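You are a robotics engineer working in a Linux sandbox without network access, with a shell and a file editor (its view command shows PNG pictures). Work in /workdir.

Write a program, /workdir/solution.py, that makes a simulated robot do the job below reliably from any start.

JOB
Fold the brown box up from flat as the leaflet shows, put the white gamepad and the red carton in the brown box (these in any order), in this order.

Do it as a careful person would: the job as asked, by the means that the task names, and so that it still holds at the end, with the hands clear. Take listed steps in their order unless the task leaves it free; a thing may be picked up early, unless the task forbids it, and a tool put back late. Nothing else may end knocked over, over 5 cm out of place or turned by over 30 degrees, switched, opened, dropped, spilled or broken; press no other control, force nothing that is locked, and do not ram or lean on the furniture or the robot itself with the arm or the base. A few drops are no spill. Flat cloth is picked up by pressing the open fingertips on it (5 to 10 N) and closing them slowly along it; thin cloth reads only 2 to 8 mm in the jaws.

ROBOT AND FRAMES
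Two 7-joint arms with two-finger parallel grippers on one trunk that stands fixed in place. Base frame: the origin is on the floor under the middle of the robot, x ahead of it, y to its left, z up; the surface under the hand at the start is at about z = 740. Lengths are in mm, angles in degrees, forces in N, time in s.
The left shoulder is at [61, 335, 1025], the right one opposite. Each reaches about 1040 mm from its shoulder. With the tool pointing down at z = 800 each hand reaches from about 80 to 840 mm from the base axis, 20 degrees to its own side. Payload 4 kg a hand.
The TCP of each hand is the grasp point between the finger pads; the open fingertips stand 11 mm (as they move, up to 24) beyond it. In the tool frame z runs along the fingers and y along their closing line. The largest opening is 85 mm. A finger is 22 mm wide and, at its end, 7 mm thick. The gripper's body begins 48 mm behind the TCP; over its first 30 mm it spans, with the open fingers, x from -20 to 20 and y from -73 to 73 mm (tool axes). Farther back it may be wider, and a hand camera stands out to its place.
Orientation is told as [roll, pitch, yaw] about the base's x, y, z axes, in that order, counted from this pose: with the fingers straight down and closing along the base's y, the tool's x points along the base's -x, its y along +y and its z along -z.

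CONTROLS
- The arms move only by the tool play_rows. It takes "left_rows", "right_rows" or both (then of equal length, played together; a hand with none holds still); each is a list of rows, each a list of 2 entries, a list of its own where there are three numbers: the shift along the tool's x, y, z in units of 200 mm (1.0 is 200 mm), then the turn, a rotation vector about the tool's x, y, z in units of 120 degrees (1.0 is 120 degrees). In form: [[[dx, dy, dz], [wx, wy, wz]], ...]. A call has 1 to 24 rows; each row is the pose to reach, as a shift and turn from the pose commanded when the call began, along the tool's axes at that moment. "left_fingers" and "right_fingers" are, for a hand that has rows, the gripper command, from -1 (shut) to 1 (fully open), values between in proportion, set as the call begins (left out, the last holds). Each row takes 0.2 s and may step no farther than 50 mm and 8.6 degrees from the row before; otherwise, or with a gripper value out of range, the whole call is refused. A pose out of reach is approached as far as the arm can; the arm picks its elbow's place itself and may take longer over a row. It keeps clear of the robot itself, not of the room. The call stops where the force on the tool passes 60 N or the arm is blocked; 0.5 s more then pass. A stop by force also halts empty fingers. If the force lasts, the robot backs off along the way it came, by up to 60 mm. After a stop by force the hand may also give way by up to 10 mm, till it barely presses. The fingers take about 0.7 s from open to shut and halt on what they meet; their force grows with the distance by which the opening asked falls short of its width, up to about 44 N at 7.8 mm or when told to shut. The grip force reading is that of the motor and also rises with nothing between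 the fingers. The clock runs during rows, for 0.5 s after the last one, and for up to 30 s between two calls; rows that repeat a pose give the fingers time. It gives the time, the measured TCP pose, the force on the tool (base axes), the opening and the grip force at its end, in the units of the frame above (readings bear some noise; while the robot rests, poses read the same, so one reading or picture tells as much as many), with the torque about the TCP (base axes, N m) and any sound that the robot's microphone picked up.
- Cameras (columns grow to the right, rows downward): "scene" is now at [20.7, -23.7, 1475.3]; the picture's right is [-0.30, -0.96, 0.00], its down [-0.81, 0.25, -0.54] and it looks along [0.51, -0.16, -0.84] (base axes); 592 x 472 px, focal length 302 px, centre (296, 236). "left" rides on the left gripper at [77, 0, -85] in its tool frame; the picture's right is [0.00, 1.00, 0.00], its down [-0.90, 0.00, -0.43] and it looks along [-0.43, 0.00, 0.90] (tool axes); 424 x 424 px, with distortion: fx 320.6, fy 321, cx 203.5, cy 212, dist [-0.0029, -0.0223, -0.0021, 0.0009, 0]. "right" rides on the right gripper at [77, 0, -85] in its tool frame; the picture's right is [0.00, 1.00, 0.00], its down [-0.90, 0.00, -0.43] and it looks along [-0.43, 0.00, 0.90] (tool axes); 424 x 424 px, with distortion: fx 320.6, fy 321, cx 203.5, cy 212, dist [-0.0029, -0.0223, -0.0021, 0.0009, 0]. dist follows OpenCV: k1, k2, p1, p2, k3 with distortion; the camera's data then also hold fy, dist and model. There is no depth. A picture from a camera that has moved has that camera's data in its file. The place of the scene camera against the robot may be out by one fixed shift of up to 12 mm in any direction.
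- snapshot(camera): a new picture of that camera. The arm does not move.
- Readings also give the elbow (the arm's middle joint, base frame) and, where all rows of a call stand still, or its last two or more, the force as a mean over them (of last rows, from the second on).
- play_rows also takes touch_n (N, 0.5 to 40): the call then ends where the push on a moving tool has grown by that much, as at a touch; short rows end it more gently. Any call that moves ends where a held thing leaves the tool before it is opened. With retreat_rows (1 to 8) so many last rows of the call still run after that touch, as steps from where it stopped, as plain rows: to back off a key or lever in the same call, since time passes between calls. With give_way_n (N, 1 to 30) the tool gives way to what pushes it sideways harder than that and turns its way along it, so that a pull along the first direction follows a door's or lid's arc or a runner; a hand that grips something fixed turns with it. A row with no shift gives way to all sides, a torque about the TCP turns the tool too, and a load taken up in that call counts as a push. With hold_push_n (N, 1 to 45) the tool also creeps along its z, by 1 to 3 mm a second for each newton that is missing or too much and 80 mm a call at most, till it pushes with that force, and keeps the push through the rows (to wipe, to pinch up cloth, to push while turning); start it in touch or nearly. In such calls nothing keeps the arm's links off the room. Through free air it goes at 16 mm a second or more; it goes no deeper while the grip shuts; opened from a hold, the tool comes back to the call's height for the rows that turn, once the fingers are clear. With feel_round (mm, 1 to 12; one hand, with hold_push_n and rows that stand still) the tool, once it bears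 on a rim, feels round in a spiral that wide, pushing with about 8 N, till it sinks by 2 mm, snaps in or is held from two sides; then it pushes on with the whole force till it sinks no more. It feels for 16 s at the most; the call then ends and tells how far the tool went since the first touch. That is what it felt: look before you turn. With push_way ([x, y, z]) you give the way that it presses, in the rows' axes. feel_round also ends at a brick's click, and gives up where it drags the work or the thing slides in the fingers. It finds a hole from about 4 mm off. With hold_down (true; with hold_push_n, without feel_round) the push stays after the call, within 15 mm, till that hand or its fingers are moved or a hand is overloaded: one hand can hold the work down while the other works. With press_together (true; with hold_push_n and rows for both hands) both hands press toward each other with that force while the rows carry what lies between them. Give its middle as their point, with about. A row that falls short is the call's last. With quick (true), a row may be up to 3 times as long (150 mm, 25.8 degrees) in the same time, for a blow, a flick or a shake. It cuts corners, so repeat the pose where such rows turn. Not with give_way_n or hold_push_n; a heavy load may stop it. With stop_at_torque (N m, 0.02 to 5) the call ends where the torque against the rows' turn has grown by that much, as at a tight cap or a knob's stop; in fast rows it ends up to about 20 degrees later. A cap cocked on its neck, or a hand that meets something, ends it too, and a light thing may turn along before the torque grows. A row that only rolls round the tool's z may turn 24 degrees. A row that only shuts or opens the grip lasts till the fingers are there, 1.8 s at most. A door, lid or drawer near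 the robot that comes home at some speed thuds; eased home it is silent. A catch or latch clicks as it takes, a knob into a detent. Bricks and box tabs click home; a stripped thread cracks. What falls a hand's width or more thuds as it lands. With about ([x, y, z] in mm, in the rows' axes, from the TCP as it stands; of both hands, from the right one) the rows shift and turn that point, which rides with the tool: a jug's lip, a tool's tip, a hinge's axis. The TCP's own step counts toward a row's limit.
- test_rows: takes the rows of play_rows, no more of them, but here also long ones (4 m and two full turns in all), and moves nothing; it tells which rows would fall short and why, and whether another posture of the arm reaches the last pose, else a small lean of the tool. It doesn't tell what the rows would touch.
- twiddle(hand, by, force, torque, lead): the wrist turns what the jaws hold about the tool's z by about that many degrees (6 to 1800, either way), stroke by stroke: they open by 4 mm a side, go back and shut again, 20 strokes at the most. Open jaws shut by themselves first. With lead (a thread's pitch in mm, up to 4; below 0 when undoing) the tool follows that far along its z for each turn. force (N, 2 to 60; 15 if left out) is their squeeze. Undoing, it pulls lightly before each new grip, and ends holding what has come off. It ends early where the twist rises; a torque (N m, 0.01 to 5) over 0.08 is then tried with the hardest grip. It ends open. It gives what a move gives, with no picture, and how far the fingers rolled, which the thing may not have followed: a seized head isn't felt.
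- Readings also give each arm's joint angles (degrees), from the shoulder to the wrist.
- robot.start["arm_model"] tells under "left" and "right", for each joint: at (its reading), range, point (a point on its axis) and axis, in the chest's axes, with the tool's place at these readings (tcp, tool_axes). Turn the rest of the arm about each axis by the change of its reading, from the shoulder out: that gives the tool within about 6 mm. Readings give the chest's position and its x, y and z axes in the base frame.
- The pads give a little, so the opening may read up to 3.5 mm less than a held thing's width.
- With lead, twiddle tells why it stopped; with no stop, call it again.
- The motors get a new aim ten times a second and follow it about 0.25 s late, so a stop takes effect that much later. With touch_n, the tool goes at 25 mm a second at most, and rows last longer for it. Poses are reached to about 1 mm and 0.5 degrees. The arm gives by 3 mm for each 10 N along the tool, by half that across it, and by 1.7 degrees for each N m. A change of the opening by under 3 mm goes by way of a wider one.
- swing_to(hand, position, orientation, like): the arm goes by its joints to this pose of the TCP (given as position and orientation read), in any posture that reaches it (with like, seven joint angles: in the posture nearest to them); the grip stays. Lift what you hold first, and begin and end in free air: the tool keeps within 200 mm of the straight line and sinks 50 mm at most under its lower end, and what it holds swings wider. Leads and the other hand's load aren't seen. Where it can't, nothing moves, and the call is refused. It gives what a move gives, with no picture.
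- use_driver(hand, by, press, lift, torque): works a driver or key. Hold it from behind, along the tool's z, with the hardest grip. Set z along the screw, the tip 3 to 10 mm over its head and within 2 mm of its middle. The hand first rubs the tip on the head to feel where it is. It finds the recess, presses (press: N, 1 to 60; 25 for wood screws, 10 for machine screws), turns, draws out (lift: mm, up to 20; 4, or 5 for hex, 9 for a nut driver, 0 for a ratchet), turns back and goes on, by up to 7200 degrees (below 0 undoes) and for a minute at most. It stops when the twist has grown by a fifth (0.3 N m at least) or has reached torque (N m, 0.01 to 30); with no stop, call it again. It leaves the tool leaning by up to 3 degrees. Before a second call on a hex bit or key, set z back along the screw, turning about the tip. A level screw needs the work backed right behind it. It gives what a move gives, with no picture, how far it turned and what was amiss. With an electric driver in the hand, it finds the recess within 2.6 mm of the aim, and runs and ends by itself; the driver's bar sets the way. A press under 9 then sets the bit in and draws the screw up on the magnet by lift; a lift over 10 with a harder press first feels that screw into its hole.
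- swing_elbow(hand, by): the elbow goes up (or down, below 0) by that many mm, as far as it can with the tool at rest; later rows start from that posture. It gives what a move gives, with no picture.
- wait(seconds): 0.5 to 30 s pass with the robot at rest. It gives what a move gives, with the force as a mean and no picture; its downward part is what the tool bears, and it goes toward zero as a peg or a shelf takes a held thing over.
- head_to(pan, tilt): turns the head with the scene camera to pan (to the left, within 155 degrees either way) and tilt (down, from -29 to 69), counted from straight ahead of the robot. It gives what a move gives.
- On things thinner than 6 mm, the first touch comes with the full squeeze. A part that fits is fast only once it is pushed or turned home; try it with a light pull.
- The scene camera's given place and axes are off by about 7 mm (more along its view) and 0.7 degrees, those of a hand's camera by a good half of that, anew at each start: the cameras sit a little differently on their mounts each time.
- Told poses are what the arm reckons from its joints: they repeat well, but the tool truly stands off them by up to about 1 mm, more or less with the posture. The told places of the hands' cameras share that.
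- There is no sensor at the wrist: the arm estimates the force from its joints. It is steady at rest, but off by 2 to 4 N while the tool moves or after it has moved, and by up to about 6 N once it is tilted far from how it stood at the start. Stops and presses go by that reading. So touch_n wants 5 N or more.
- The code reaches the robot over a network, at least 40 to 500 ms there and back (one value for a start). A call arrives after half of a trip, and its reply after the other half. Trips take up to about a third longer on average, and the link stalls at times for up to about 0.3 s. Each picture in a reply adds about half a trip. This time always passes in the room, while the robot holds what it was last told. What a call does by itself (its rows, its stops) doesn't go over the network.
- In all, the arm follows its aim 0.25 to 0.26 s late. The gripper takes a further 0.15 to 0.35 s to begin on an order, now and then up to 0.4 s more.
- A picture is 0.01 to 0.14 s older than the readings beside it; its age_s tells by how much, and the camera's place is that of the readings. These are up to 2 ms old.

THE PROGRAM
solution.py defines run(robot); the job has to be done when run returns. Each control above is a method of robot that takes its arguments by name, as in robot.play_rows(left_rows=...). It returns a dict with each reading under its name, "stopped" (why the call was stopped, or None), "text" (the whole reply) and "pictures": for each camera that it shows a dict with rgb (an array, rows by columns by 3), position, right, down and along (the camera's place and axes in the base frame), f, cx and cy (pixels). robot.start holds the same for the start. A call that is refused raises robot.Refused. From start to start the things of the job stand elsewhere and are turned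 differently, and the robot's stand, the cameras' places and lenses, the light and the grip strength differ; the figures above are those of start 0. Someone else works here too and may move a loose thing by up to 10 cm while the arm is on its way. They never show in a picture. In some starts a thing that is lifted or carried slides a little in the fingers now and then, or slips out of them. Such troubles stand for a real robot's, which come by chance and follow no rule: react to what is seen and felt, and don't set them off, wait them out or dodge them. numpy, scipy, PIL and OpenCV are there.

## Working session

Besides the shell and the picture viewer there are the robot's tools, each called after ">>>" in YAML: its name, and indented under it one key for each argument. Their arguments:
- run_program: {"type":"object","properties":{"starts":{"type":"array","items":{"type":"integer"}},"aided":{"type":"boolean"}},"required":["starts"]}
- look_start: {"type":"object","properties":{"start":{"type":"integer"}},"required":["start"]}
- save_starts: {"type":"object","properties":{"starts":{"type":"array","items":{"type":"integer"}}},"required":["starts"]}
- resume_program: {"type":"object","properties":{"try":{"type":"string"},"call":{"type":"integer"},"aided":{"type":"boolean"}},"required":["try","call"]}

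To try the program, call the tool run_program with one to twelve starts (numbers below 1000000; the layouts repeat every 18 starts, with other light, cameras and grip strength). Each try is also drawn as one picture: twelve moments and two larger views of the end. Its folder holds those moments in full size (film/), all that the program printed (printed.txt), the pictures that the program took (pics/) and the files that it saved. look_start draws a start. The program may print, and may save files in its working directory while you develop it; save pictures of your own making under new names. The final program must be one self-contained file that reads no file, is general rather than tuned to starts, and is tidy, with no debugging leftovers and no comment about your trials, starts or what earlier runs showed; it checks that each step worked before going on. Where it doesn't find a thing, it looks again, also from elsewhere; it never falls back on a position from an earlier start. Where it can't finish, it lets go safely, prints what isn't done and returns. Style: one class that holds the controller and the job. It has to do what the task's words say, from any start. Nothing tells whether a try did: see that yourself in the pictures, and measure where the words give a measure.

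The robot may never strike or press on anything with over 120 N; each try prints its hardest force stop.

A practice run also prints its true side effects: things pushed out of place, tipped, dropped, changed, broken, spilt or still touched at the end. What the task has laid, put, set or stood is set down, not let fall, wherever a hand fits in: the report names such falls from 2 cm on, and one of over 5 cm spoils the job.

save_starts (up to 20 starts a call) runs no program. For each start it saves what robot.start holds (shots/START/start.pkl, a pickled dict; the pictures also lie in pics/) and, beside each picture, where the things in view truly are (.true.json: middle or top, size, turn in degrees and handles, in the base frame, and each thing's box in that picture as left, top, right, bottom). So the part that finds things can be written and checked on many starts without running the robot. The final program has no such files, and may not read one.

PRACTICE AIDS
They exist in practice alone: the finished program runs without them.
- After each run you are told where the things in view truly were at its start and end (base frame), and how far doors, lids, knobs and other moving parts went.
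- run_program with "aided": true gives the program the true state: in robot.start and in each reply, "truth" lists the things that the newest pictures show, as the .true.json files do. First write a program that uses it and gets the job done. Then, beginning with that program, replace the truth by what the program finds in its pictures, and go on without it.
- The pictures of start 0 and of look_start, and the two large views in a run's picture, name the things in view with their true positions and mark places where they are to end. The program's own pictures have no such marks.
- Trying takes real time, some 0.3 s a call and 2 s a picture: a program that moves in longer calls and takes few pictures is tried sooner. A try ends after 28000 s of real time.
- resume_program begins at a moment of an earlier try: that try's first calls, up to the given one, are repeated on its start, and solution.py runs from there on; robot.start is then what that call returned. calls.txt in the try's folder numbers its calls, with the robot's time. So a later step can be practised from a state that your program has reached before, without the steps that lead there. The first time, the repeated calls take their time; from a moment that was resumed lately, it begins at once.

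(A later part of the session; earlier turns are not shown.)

View /workdir/pics/scenes0.png

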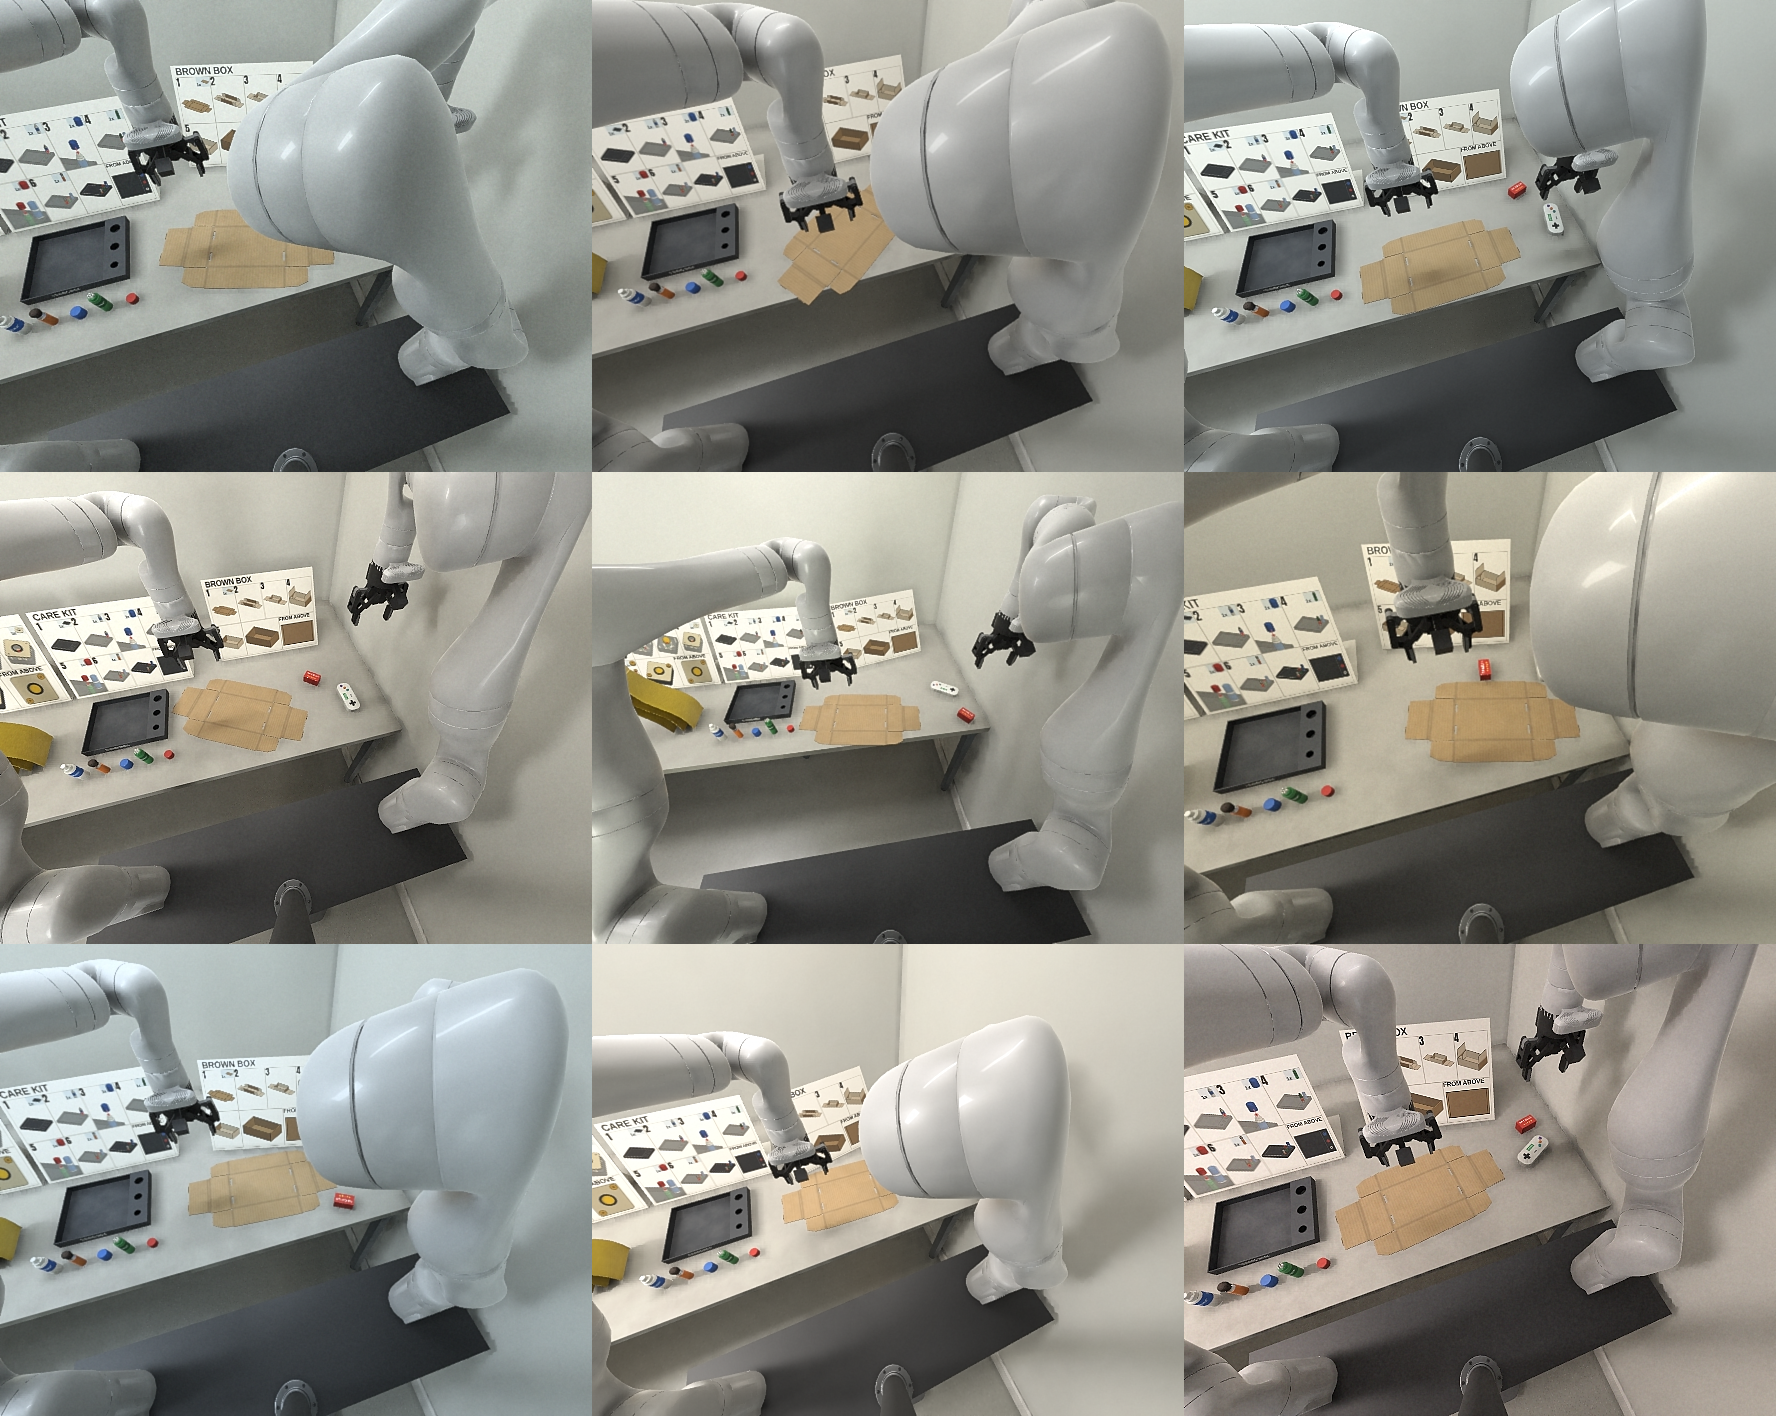

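View /workdir/pics/scenes1.png

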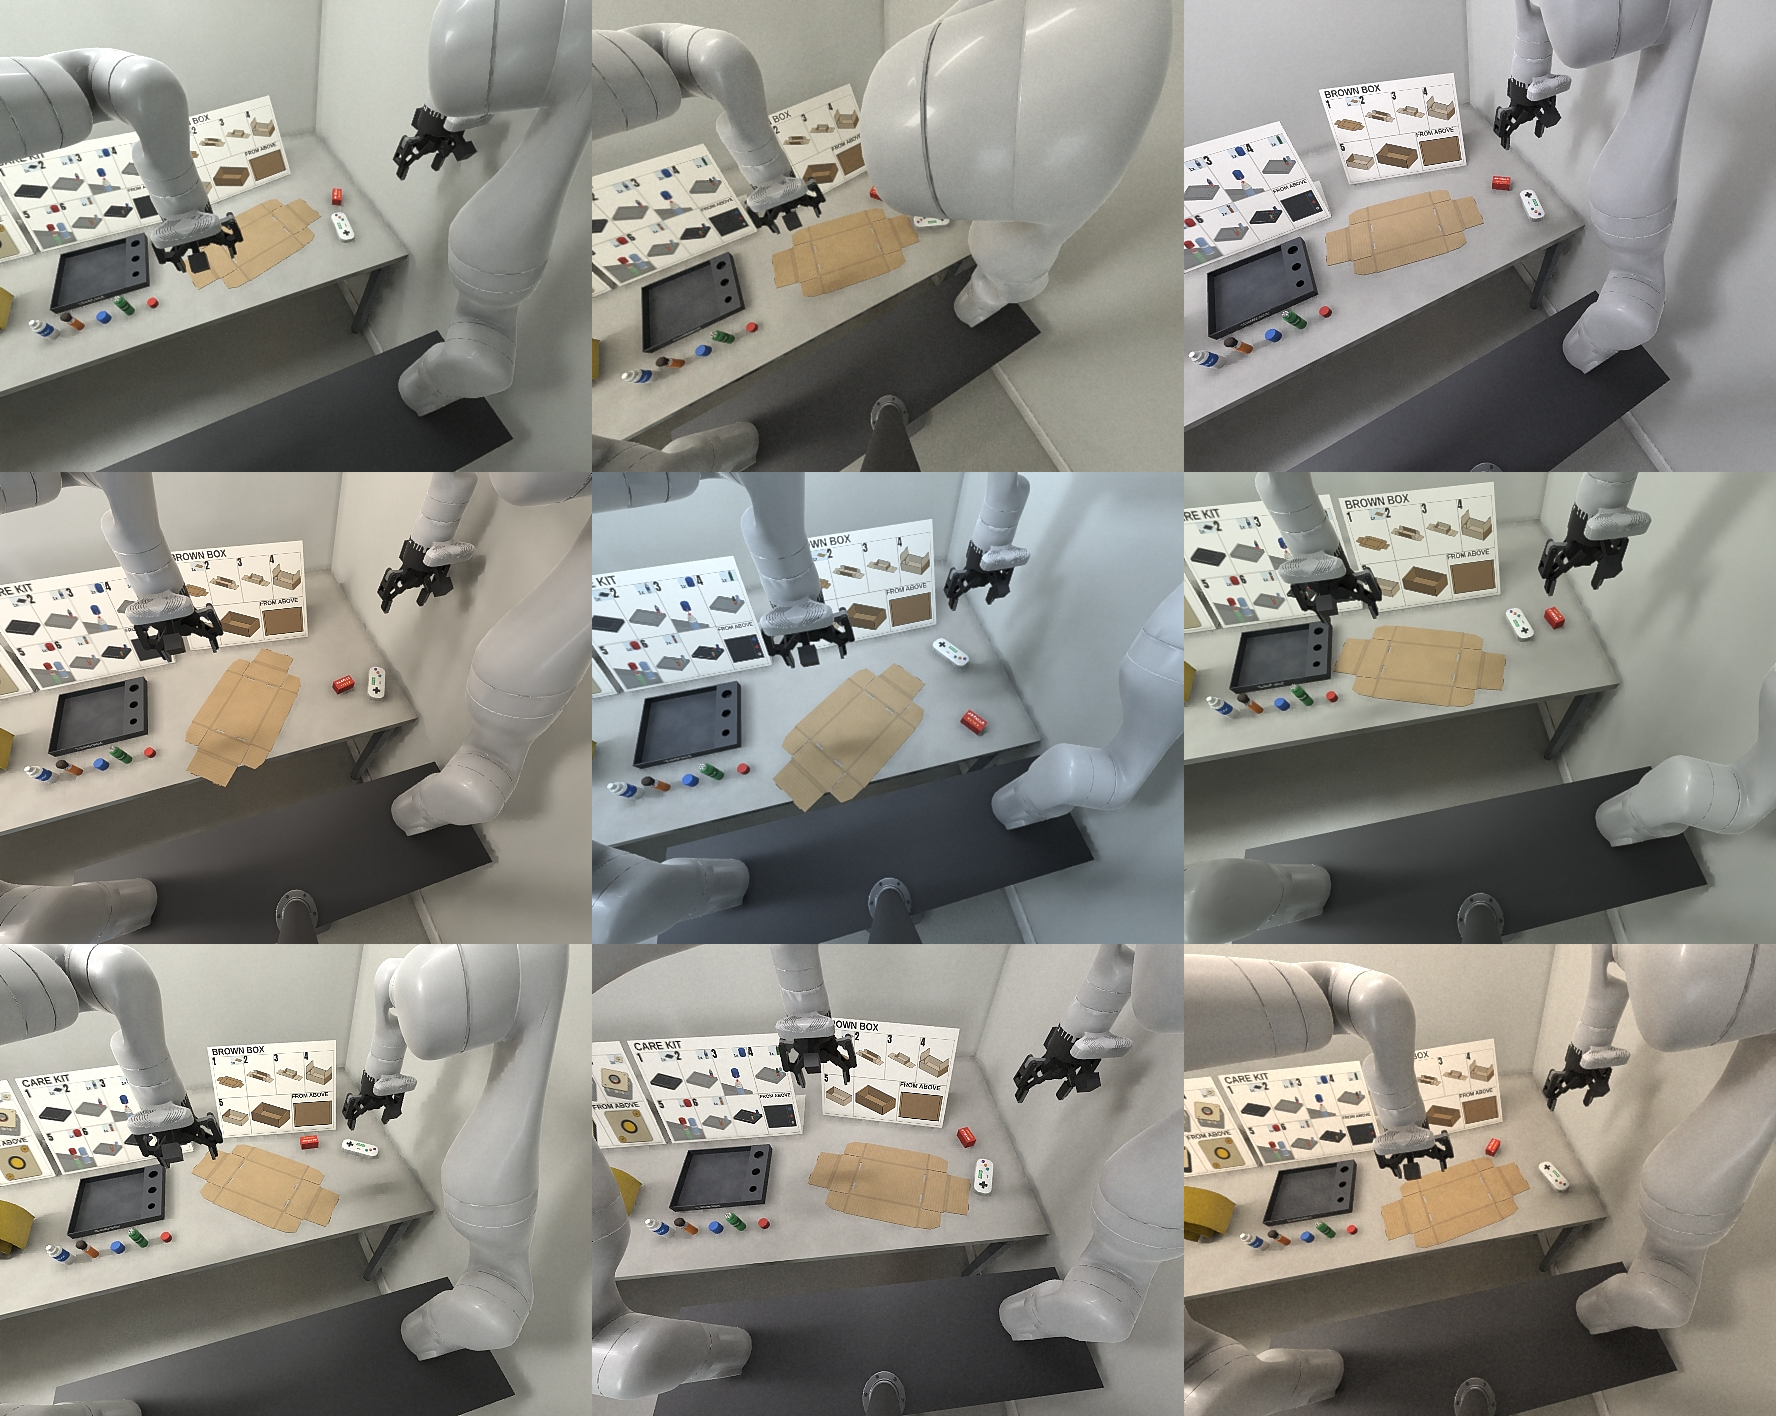

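```bash
mkdir -p /workdir/dev; cd /workdir; cat shots/16/pics/000_scene.true.json | python3 -c "
import json,sys
for t in json.load(sys.stdin)['things']: print(t)"
cat > dev/base.py <<'E'
import math, pickle, os
import numpy as np
import cv2
from scipy.spatial.transform import Rotation as Rot

DOWN = np.diag([-1.0, 1.0, -1.0])
def rpy(o):
    return Rot.from_euler('xyz', o, degrees=True).as_matrix() @ DOWN
def to_rpy(R):
    return Rot.from_matrix(R @ DOWN).as_euler('xyz', degrees=True)
def rot(axis, deg):
    a=np.asarray(axis,float)
    return Rot.from_rotvec(a/np.linalg.norm(a)*math.radians(deg)).as_matrix()
np.set_printoptions(precision=1, suppress=True, linewidth=200)

class Base:
    def __init__(s, robot):
        s.robot=robot; s.last=robot.start; s.cmd={}
        for h in ('left','right'): s.sync(h)
    def meas(s,h):
        return np.array(s.last[h+'_position'],float), rpy(s.last[h+'_orientation'])
    def sync(s,h): s.cmd[h]=s.meas(h)
    def show(s,tag=''):
        r=s.last
        print(tag,'t',r['time_s'],'stopped',r['stopped'])
        for h in ('left','right'):
            print('   ',h,r[h+'_position'],r[h+'_orientation'],'cmd',s.cmd[h][0],'F',r[h+'_contact_force'],'w',r[h+'_grip_width'],r[h+'_grip_force'],'q',r[h+'_joint angles'])
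        for k in r:
            if 'sound' in k or 'heard' in k: print('    ',k,r[k])
    def path(s, paths, fingers={}, step=40., turn=8., **kw):
        """paths: hand -> list of (p,R) waypoints (equal lengths)"""
        hs=list(paths); n=len(paths[hs[0]]); dense={h:[] for h in hs}
        prev={h:s.cmd[h] for h in hs}
        for i in range(n):
            k=1
            for h in hs:
                p,R=paths[h][i]
                k=max(k,math.ceil(np.linalg.norm(p-prev[h][0])/step-1e-6),math.ceil(math.degrees(Rot.from_matrix(prev[h][1].T@R).magnitude())/turn-1e-6))
            for h in hs:
                p,R=paths[h][i]; p=np.asarray(p,float); p0,R0=prev[h]; w=Rot.from_matrix(R0.T@R).as_rotvec()
                for j in range(1,k+1):
                    dense[h].append((p0+(p-p0)*j/k, R0@Rot.from_rotvec(w*j/k).as_matrix()))
                prev[h]=(p,R)
        N=len(dense[hs[0]])
        for a in range(0,N,24):
            args=dict(kw)
            for h in hs:
                p0,R0=s.cmd[h]
                args[h+'_rows']=[[(R0.T@(p-p0)/200).tolist(),(np.degrees(Rot.from_matrix(R0.T@R).as_rotvec())/120).tolist()] for p,R in dense[h][a:a+24]]
                if h in fingers and a==0: args[h+'_fingers']=float(np.clip(fingers[h]/42.5-1,-1,1))
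            s.last=s.robot.play_rows(**args)
            if s.last['stopped']:
                for h in hs: s.sync(h)
                return s.last['stopped']
            for h in hs: s.cmd[h]=dense[h][min(a+24,N)-1]
        return None
    def go(s,h,p,R=None,w=None,**kw):
        if R is None: R=s.cmd[h][1]
        return s.path({h:[(np.array(p,float),R)]},{} if w is None else {h:w},**kw)
    def grip(s,h,w):
        return s.path({h:[s.cmd[h]]},{h:w})
    def snap(s,c):
        r=s.robot.snapshot(camera=c); return r
E
cat dev/base.py - > solution.py <<'E'
def run(robot):
    print(os.getcwd(), os.listdir('.'))
    b=Base(robot)
    print([k for k in dir(robot) if not k.startswith('_')])
    b.go('left',[400,300,1050]); b.show(); print(b.last['text']); print(b.last.keys(), b.last['pictures'].keys())
    # leaflet at 797,-87,873 yaw -104
    R=rpy([0,-40,-14])
    for dy in (100,0,-100):
        b.go('right',[640+dy*0.24,-50+dy,950],R); b.show(); b.snap('right')
    b.go('right',[560,-30,960],R); b.show(); b.snap('right')
    R=rpy([0,25.5,-18])
    for dy in (170,0,-170):
        b.go('right',[490+dy*0.31,-76+dy*.95,880],R); b.show(); b.snap('right')
    b.go('right',[490,-76,1050],R); b.show(); r=b.snap('right')
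    print(r.keys()); print(r['text']); print(r.get('truth'))
    b.snap('scene')
E
```

```text
{'name': 'brown box', 'centre': [459.0, -66.0, 741.0], 'size': [216.0, 133.0, 3.0], 'yaw': -108.0, 'tilt': 0, 'foot_top_z': [740.0, 743.0], 'box': [257, 214, 336, 264]}
{'name': 'white gamepad', 'centre': [443.0, -351.0, 752.0], 'size': [125.0, 52.0, 24.0], 'yaw': -21.0, 'tilt': 0, 'foot_top_z': [740.0, 764.0], 'box': [381, 215, 401, 252]}
{'name': 'brown box inside', 'top': [463.0, -67.0, 743.0], 'size': [172.0, 106.0], 'yaw': -108.0}
{'name': 'red carton', 'centre': [596.0, -336.0, 755.0], 'size': [60.0, 34.0, 31.0], 'yaw': 15.0, 'tilt': 0, 'foot_top_z': [740.0, 771.0], 'box': [365, 183, 384, 204]}
{'name': 'brown box left outer wall', 'centre': [503.0, 67.0, 741.0], 'moves': 'turns', 'axis': [0.95, -0.31, 0.0], 'pivot': [493.0, 37.0, 741.0], 'now': 0.0, 'shut_open': [90.0, 0.0], 'box': [236, 210, 268, 250]}
{'name': 'brown box left wall top', 'centre': [514.0, 100.0, 741.0], 'moves': 'turns', 'axis': [0.95, -0.31, 0.0], 'pivot': [513.0, 97.0, 741.0], 'now': 0.0, 'shut_open': [90.0, 0.0], 'box': [235, 211, 249, 245]}
{'name': 'brown box left inner wall', 'centre': [525.0, 133.0, 741.0], 'handles': [[532.0, 155.0, 741.0]], 'moves': 'turns', 'axis': [0.95, -0.31, 0.0], 'pivot': [515.0, 103.0, 741.0], 'now': 0.0, 'shut_open': [90.0, 0.0], 'box': [216, 208, 247, 244]}
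{'name': 'brown box left back ear', 'centre': [594.0, 32.0, 741.0], 'handles': [[597.0, 57.0, 741.0]], 'moves': 'turns', 'axis': [0.95, -0.31, 0.0], 'pivot': [586.0, 3.0, 741.0], 'now': 0.0, 'shut_open': [90.0, 0.0], 'box': [252, 198, 274, 213]}
{'name': 'brown box right inner wall', 'centre': [394.0, -264.0, 741.0], 'handles': [[387.0, -287.0, 741.0]], 'moves': 'turns', 'axis': [-0.95, 0.31, 0.0], 'pivot': [404.0, -235.0, 741.0], 'now': 0.0, 'shut_open': [90.0, 0.0], 'box': [354, 231, 379, 271]}
{'name': 'brown box left front ear', 'centre': [410.0, 93.0, 741.0], 'handles': [[421.0, 115.0, 741.0]], 'moves': 'turns', 'axis': [0.95, -0.31, 0.0], 'pivot': [399.0, 65.0, 741.0], 'now': 0.0, 'shut_open': [90.0, 0.0], 'box': [233, 247, 257, 268]}
{'name': 'brown box right wall top', 'centre': [405.0, -232.0, 741.0], 'moves': 'turns', 'axis': [-0.95, 0.31, 0.0], 'pivot': [406.0, -229.0, 741.0], 'now': 0.0, 'shut_open': [90.0, 0.0], 'box': [352, 231, 358, 268]}
{'name': 'brown box right back ear', 'centre': [509.0, -224.0, 741.0], 'handles': [[498.0, -246.0, 741.0]], 'moves': 'turns', 'axis': [-0.95, 0.31, 0.0], 'pivot': [520.0, -196.0, 741.0], 'now': 0.0, 'shut_open': [90.0, 0.0], 'box': [335, 211, 356, 229]}
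{'name': 'brown box back wall', 'centre': [553.0, -97.0, 741.0], 'moves': 'turns', 'axis': [-0.31, -0.95, 0.0], 'pivot': [523.0, -87.0, 741.0], 'now': 0.0, 'shut_open': [90.0, 0.0], 'box': [270, 199, 338, 226]}
{'name': 'brown box right outer wall', 'centre': [416.0, -199.0, 741.0], 'moves': 'turns', 'axis': [-0.95, 0.31, 0.0], 'pivot': [426.0, -169.0, 741.0], 'now': 0.0, 'shut_open': [90.0, 0.0], 'box': [329, 226, 356, 269]}
{'name': 'brown box front wall', 'centre': [366.0, -35.0, 741.0], 'moves': 'turns', 'axis': [0.31, 0.95, 0.0], 'pivot': [396.0, -45.0, 741.0], 'now': 0.0, 'shut_open': [90.0, 0.0], 'box': [251, 250, 328, 284]}
{'name': 'card box leaflet', 'centre': [797.0, -87.0, 873.0], 'size': [420.0, 193.0, 265.0], 'yaw': -104.0, 'tilt': 0, 'foot_top_z': [740.0, 1005.0], 'box': [229, 74, 368, 184]}
```

>>> run_program:
  starts: [16]
  aided: true

```text
start 16: the program ran to its end; ended at 21 s after 18 calls; force stops 0; side effects: none; picture: runs/002_start16/film.png
truly, at the start (base frame, mm): brown box middle [459.0, -66.0, 741.0], turned -108.0 degrees; white gamepad middle [443.0, -351.0, 752.0], turned -21.0 degrees; brown box inside top [463.0, -67.0, 743.0], turned -108.0 degrees; red carton middle [596.0, -336.0, 755.0], turned 15.0 degrees; brown box left outer wall middle [503.0, 67.0, 741.0], turned to 0.0 degrees (shut 90.0, open 0.0); brown box left wall top middle [514.0, 100.0, 741.0], turned to 0.0 degrees (shut 90.0, open 0.0); brown box left inner wall middle [525.0, 133.0, 741.0], turned to 0.0 degrees (shut 90.0, open 0.0); brown box left back ear middle [594.0, 32.0, 741.0], turned to 0.0 degrees (shut 90.0, open 0.0); brown box right inner wall middle [394.0, -264.0, 741.0], turned to 0.0 degrees (shut 90.0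, open 0.0); brown box left front ear middle [410.0, 93.0, 741.0], turned to 0.0 degrees (shut 90.0, open 0.0); brown box right wall top middle [405.0, -232.0, 741.0], turned to 0.0 degrees (shut 90.0, open 0.0); brown box right back ear middle [509.0, -224.0, 741.0], turned to 0.0 degrees (shut 90.0, open 0.0); brown box back wall middle [553.0, -97.0, 741.0], turned to 0.0 degrees (shut 90.0, open 0.0); brown box right outer wall middle [416.0, -199.0, 741.0], turned to 0.0 degrees (shut 90.0, open 0.0); brown box front wall middle [366.0, -35.0, 741.0], turned to 0.0 degrees (shut 90.0, open 0.0); card box leaflet middle [797.0, -87.0, 873.0], turned -104.0 degrees
truly, at the end (base frame, mm): brown box middle [459.0, -66.0, 741.0], turned -108.0 degrees; white gamepad middle [443.0, -351.0, 752.0], turned -21.0 degrees; brown box inside top [463.0, -67.0, 743.0], turned -108.0 degrees; red carton middle [596.0, -336.0, 755.0], turned 15.0 degrees; swab tube middle [355.0, 354.0, 780.0], turned -90.0 degrees; red tube cap middle [355.0, 291.0, 750.0], turned 90.0 degrees; blue spray cap middle [355.0, 417.0, 753.0], turned 90.0 degrees; dusting brush middle [355.0, 480.0, 777.0], turned -90.0 degrees; black tray middle [520.0, 425.0, 754.0], turned -90.0 degrees; pocket spray middle [355.0, 543.0, 783.0], turned -90.0 degrees; brown box left front ear middle [410.0, 93.0, 741.0], turned to 0.0 degrees (shut 90.0, open 0.0); brown box left inner wall middle [525.0, 133.0, 741.0], turned to 0.0 degrees (shut 90.0, open 0.0); brown box right outer wall middle [416.0, -199.0, 741.0], turned to 0.0 degrees (shut 90.0, open 0.0); brown box right wall top middle [405.0, -232.0, 741.0], turned to 0.0 degrees (shut 90.0, open 0.0); brown box right inner wall middle [394.0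, -264.0, 741.0], turned to 0.0 degrees (shut 90.0, open 0.0); brown box left wall top middle [514.0, 100.0, 741.0], turned to 0.0 degrees (shut 90.0, open 0.0)
truly, parts that move: brown box left outer wall turns from 90 (shut) to 0 (open) degrees: 0 at the start, 0 to 0 on the way, 0 at the end; brown box left wall top turns from 90 (shut) to 0 (open) degrees: 0 at the start, 0 to 0 on the way, 0 at the end; brown box left inner wall turns from 90 (shut) to 0 (open) degrees: 0 at the start, 0 to 0 on the way, 0 at the end; brown box left back ear turns from 90 (shut) to 0 (open) degrees: 0 at the start, 0 to 0 on the way, 0 at the end; brown box right inner wall turns from 90 (shut) to 0 (open) degrees: 0 at the start, 0 to 0 on the way, 0 at the end; brown box left front ear turns from 90 (shut) to 0 (open) degrees: 0 at the start, 0 to 0 on the way, 0 at the end; brown box right wall top turns from 90 (shut) to 0 (open) degrees: 0 at the start, 0 to 0 on the way, 0 at the end; brown box right back ear turns from 90 (shut) to 0 (open) degrees: 0 at the start, 0 to 0 on the way, 0 at the end
ot_top_z': [740.0, 743.0]}, {'name': 'white gamepad', 'centre': [443.0, -351.0, 752.0], 'size': [125.0, 52.0, 24.0], 'yaw': -21.0, 'tilt': 0, 'foot_top_z': [740.0, 764.0]}, {'name': 'brown box inside', 'top': [463.0, -67.0, 743.0], 'size': [172.0, 106.0], 'yaw': -108.0}, {'name': 'red carton', 'centre': [596.0, -336.0, 755.0], 'size': [60.0, 34.0, 31.0], 'yaw': 15.0, 'tilt': 0, 'foot_top_z': [740.0, 771.0]}, {'name': 'swab tube', 'centre': [355.0, 354.0, 780.0], 'size': [24.0, 24.0, 81.0], 'yaw': -90.0, 'tilt': 0, 'foot_top_z': [740.0, 821.0]}, {'name': 'red tube cap', 'centre': [355.0, 291.0, 750.0], 'size': [25.0, 25.0, 20.0], 'yaw': 90.0, 'tilt': 0, 'foot_top_z': [740.0, 760.0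]}, {'name': 'blue spray cap', 'centre': [355.0, 417.0, 753.0], 'size': [27.0, 27.0, 27.0], 'yaw': 90.0, 'tilt': 0, 'foot_top_z': [740.0, 767.0]}, {'name': 'dusting brush', 'centre': [355.0, 480.0, 777.0], 'size': [21.0, 21.0, 75.0], 'yaw': -90.0, 'tilt': 0, 'foot_top_z': [740.0, 815.0]}, {'name': 'black tray', 'centre': [520.0, 425.0, 754.0], 'size': [250.0, 200.0, 28.0], 'yaw': -90.0, 'tilt': 0, 'foot_top_z': [740.0, 768.0]}, {'name': 'pocket spray', 'centre': [355.0, 543.0, 783.0], 'size': [28.0, 28.0, 86.0], 'yaw': -90.0, 'tilt': 0, 'foot_top_z': [740.0, 826.0]}, {'name': 'brown box left front ear', 'centre': [410.0, 93.0, 741.0], 'handles': [[421.0, 115.0, 741.0]], 'moves': 'turns', 'axis': [0.95, -0.31, 0.0], 'pivot': [399.0, 65.0, 741.0], 'now': 0.0, 'shut_open': [90.0, 0.0]}, {'name': 'brown box left inner wall', 'centre': [525.0, 133.0, 741.0], 'handles': [[532.0, 155.0, 741.0]], 'moves': 'turns', 'axis': [0.95, -0.31, 0.0], 'pivot': [515.0, 103.0, 741.0], 'now': 0.0, 'shut_open': [90.0, 0.0]}, {'name': 'brown box right outer wall', 'centre': [416.0, -199.0, 741.0], 'moves': 'turns', 'axis': [-0.95, 0.31, 0.0], 'pivot': [426.0, -169.0, 741.0], 'now': 0.0, 'shut_open': [90.0, 0.0]}, {'name': 'brown box right wall top', 'centre': [405.0, -232.0, 741.0], 'moves': 'turns', 'axis': [-0.95, 0.31, 0.0], 'pivot': [406.0, -229.0, 741.0], 'now': 0.0, 'shut_open': [90.0, 0.0]}, {'name': 'brown box right inner wall', 'centre': [394.0, -264.0, 741.0], 'handles': [[387.0, -287.0, 741.0]], 'moves': 'turns', 'axis': [-0.95, 0.31, 0.0], 'pivot': [404.0, -235.0, 741.0], 'now': 0.0, 'shut_open': [90.0, 0.0]}, {'name': 'brown box left wall top', 'centre': [514.0, 100.0, 741.0], 'moves': 'turns', 'axis': [0.95, -0.31, 0.0], 'pivot': [513.0, 97.0, 741.0], 'now': 0.0, 'shut_open': [90.0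, 0.0]}]
```

```bash
cd /workdir/runs/002_start16; ls . pics film; cat calls.txt | cut -c1-200; cut -c1-400 printed.txt
```

```text
.:
calls.txt
film
film.png
pics
printed.txt
solution.py

film:
00_0s.png
01_0s.png
02_6s.png
03_6s.png
04_11s.png
05_11s.png
06_18s.png
07_18s.png
08_21s.png
09_21s.png
10_21s.png
11_21s.png

pics:
000_left.json
000_left.png
000_right.json
000_right.png
000_scene.json
000_scene.png
004_right.json
004_right.png
006_right.json
006_right.png
008_right.json
008_right.png
011_right.json
011_right.png
013_right.json
013_right.png
015_right.json
015_right.png
018_right.json
018_right.png
020_right.json
020_right.png
021_scene.json
021_scene.png
1 2.2 s play_rows
2 6.0 s play_rows
3 6.3 s snapshot
4 7.7 s play_rows
5 8.0 s snapshot
6 9.4 s play_rows
7 9.7 s snapshot
8 11.4 s play_rows
9 11.6 s snapshot
10 13.7 s play_rows
11 13.9 s snapshot
12 15.8 s play_rows
13 16.1 s snapshot
14 17.9 s play_rows
15 18.2 s snapshot
16 20.4 s play_rows
17 20.7 s snapshot
18 21.1 s snapshot
/workdir/runs/002_start16 ['.link', 'solution.py', 'printed.txt', 'pics']
['Refused', 'start']
 t 2.2 stopped None
    left [399.6, 300.0, 1050.0] [-0.1, -0.1, 0.2] cmd [ 400.  300. 1050.] F [1.1, -2.7, -0.9] w 85.3 0.0 q [-20.6, 6.6, -28.4, 99.7, 3.2, 74.4, 171.3]
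    right [458.8, -390.1, 1051.9] [0.0, -0.1, 0.1] cmd [ 458.8 -389.9 1051.9] F [-0.1, -0.5, 0.5] w 85.3 0.0 q [40.2, 22.2, 70.2, 91.6, -21.1, 81.1, -147.9]
time_s: 2.2
left_position: [399.6, 300.0, 1050.0]
left_orientation: [-0.1, -0.1, 0.2]
left_contact_force: [1.1, -2.7, -0.9]
left_wrist_torque: [0.33, -0.09, 0.04]
left_grip_width: 85.3
left_grip_force: 0.0
left_joint angles: [-20.6, 6.6, -28.4, 99.7, 3.2, 74.4, 171.3]
left_elbow: [100.1, 351.9, 1443.0]
right_position: [458.8, -390.1, 1051.9]
right_orientation: [0.0, -0.1, 0.1]
right_contact_force: [-0.1, -0.5, 0.5]
right_wrist_torque: [0.08, 0.0, 0.1]
right_grip_width: 85.3
right_grip_force: 0.0
right_joint angles: [40.2, 22.2, 70.2, 91.6, -21.1, 81.1, -147.9]
right_elbow: [192.0, -231.0, 1412.1]
left joints allow a turn about the tool's z of: [0.0, -350.0]
chest position: [-0.0, -0.0, 1024.7]
chest axes: [[1.0, 0.0001, -0.0001], [-0.0001, 1.0, 0.0], [0.0001, 0.0, 1.0]]
head pan, tilt: [-6.2, 58.6]
dict_keys(['stopped', 'text', 'time_s', 'left_position', 'left_orientation', 'left_contact_force', 'left_wrist_torque', 'left_grip_width', 'left_grip_force', 'left_joint angles', 'left_elbow', 'right_position', 'right_orientation', 'right_contact_force', 'right_wrist_torque', 'right_grip_width', 'right_grip_force', 'right_joint angles', 'right_elbow', "left joints allow a turn about the tool's z o
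 t 6.0 stopped None
    left [400.1, 299.8, 1049.8] [0.0, 0.0, 0.2] cmd [ 400.  300. 1050.] F [0.7, -0.1, 0.3] w 85.3 0.0 q [-20.5, 6.8, -28.4, 99.5, 3.3, 74.5, 171.2]
    right [619.7, -44.8, 971.3] [-1.1, -31.3, -10.4] cmd [664.  50. 950.] F [-1.4, -0.5, -0.9] w 85.3 0.0 q [72.1, 82.5, 121.6, 84.3, -86.4, 90.7, -175.3]
 t 7.7 stopped None
    left [400.1, 299.8, 1049.8] [0.0, 0.0, 0.2] cmd [ 400.  300. 1050.] F [0.5, 1.1, 0.8] w 85.3 0.0 q [-20.5, 6.8, -28.4, 99.5, 3.3, 74.5, 171.2]
    right [600.5, -145.8, 972.9] [-0.8, -31.3, -10.4] cmd [640. -50. 950.] F [-1.5, -0.5, 0.0] w 85.3 0.0 q [69.3, 80.6, 122.1, 99.5, -86.4, 90.5, -156.8]
 t 9.4 stopped None
    left [400.1, 299.7, 1049.9] [0.0, 0.0, 0.2] cmd [ 400.  300. 1050.] F [0.6, -0.7, 0.3] w 85.3 0.1 q [-20.5, 6.8, -28.4, 99.5, 3.3, 74.5, 171.2]
    right [582.6, -247.4, 974.2] [-0.9, -31.3, -10.4] cmd [ 616. -150.  950.] F [-2.1, 0.0, 0.1] w 85.3 0.1 q [62.4, 76.6, 121.9, 109.9, -86.1, 90.4, -138.5]
 t 11.4 stopped None
    left [400.1, 299.8, 1049.8] [0.0, 0.0, 0.2] cmd [ 400.  300. 1050.] F [-0.7, -2.1, 1.1] w 85.3 0.0 q [-20.5, 6.8, -28.4, 99.5, 3.3, 74.5, 171.2]
    right [522.1, -129.6, 994.8] [-1.2, -31.6, -10.5] cmd [560. -30. 960.] F [-0.7, 1.5, -0.9] w 85.3 0.0 q [78.7, 80.1, 129.3, 107.5, -79.0, 94.1, -155.7]
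 t 13.7 stopped None
    left [400.1, 299.8, 1049.8] [0.0, 0.0, 0.2] cmd [ 400.  300. 1050.] F [-0.7, -2.8, 1.4] w 85.3 0.1 q [-20.5, 6.7, -28.4, 99.6, 3.3, 74.5, 171.2]
    right [501.2, -62.2, 950.9] [-0.7, 7.5, -13.5] cmd [542.7  85.5 880. ] F [-1.3, -0.8, 1.1] w 85.3 0.0 q [62.5, 71.0, 106.2, 74.4, -73.8, 117.4, -175.7]
 t 15.8 stopped None
    left [400.1, 299.8, 1049.8] [0.0, 0.0, 0.2] cmd [ 400.  300. 1050.] F [-0.1, -2.3, 2.2] w 85.3 0.0 q [-20.5, 6.8, -28.4, 99.5, 3.3, 74.5, 171.2]
    right [462.0, -227.4, 952.0] [-0.3, 7.5, -13.4] cmd [490. -76. 880.] F [-0.9, -0.5, -0.2] w 85.3 0.0 q [57.6, 59.6, 100.0, 95.5, -54.7, 102.2, -150.6]
 t 17.9 stopped None
    left [400.1, 299.8, 1049.8] [0.0, 0.0, 0.2] cmd [ 400.  300. 1050.] F [0.7, -1.0, 0.1] w 85.3 0.0 q [-20.5, 6.7, -28.4, 99.6, 3.3, 74.5, 171.2]
    right [422.6, -393.3, 953.6] [-0.3, 7.5, -13.5] cmd [ 437.3 -237.5  880. ] F [0.3, 0.4, 0.7] w 85.3 0.1 q [40.6, 53.6, 99.2, 103.4, -46.5, 93.7, -127.8]
 t 20.4 stopped None
    left [400.1, 299.7, 1049.8] [0.0, 0.0, 0.2] cmd [ 400.  300. 1050.] F [1.2, -1.9, -0.1] w 85.3 0.1 q [-20.5, 6.8, -28.4, 99.5, 3.3, 74.5, 171.2]
    right [411.6, -214.2, 1114.2] [-0.8, 7.4, -13.6] cmd [ 490.  -76. 1050.] F [-0.8, -1.6, 0.9] w 85.3 0.0 q [65.8, 43.6, 108.0, 81.5, -40.4, 115.2, -160.8]
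dict_keys(['stopped', 'text', 'taken', 'truth', 'pictures'])
taken
[{'name': 'brown box', 'centre': [459.0, -66.0, 741.0], 'size': [216.0, 133.0, 3.0], 'yaw': -108.0, 'tilt': 0, 'foot_top_z': [740.0, 743.0]}, {'name': 'white gamepad', 'centre': [443.0, -351.0, 752.0], 'size': [125.0, 52.0, 24.0], 'yaw': -21.0, 'tilt': 0, 'foot_top_z': [740.0, 764.0]}, {'name': 'brown box inside', 'top': [463.0, -67.0, 743.0], 'size': [172.0, 106.0], 'yaw': -108.0}, {'name': 'red 
```

View /workdir/runs/002_start16/film.png

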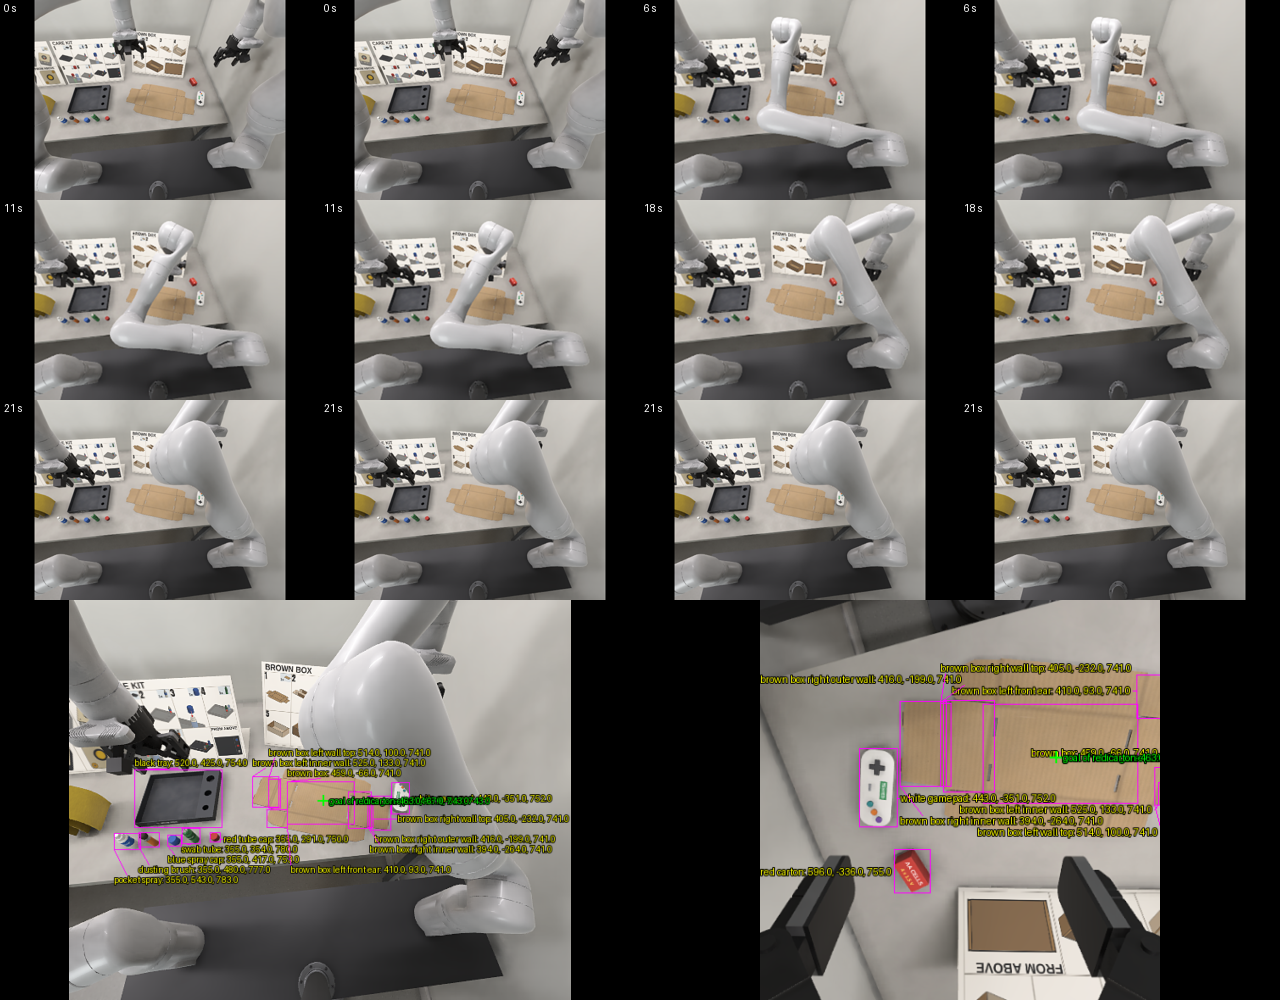

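```bash
cd /workdir; cat > dev/mont.py <<'E'
import sys
from PIL import Image, ImageDraw
def mont(files,out,cols=3,scale=1.0,rot=False):
    ims=[]
    for f in files:
        im=Image.open(f).convert('RGB')
        if rot: im=im.rotate(180)
        im=im.resize((int(im.width*scale),int(im.height*scale)),Image.LANCZOS)
        ImageDraw.Draw(im).text((3,3),'/'.join(f.split('/')[-3:]),fill=(255,0,255))
        ims.append(im)
    w=max(i.width for i in ims);h=max(i.height for i in ims)
    rows=(len(ims)+cols-1)//cols
    M=Image.new('RGB',(w*min(cols,len(ims)),h*rows))
    for k,i in enumerate(ims): M.paste(i,((k%cols)*w,(k//cols)*h))
    M.save(out)
if __name__=='__main__':
    a=sys.argv
    mont(a[4:],'/workdir/pics/m.png',int(a[1]),float(a[2]),a[3]=='1')
E
python3 dev/mont.py 2 2 1 runs/002_start16/pics/0{04,06,11,13}_right.png
```

```text
(no output)
```

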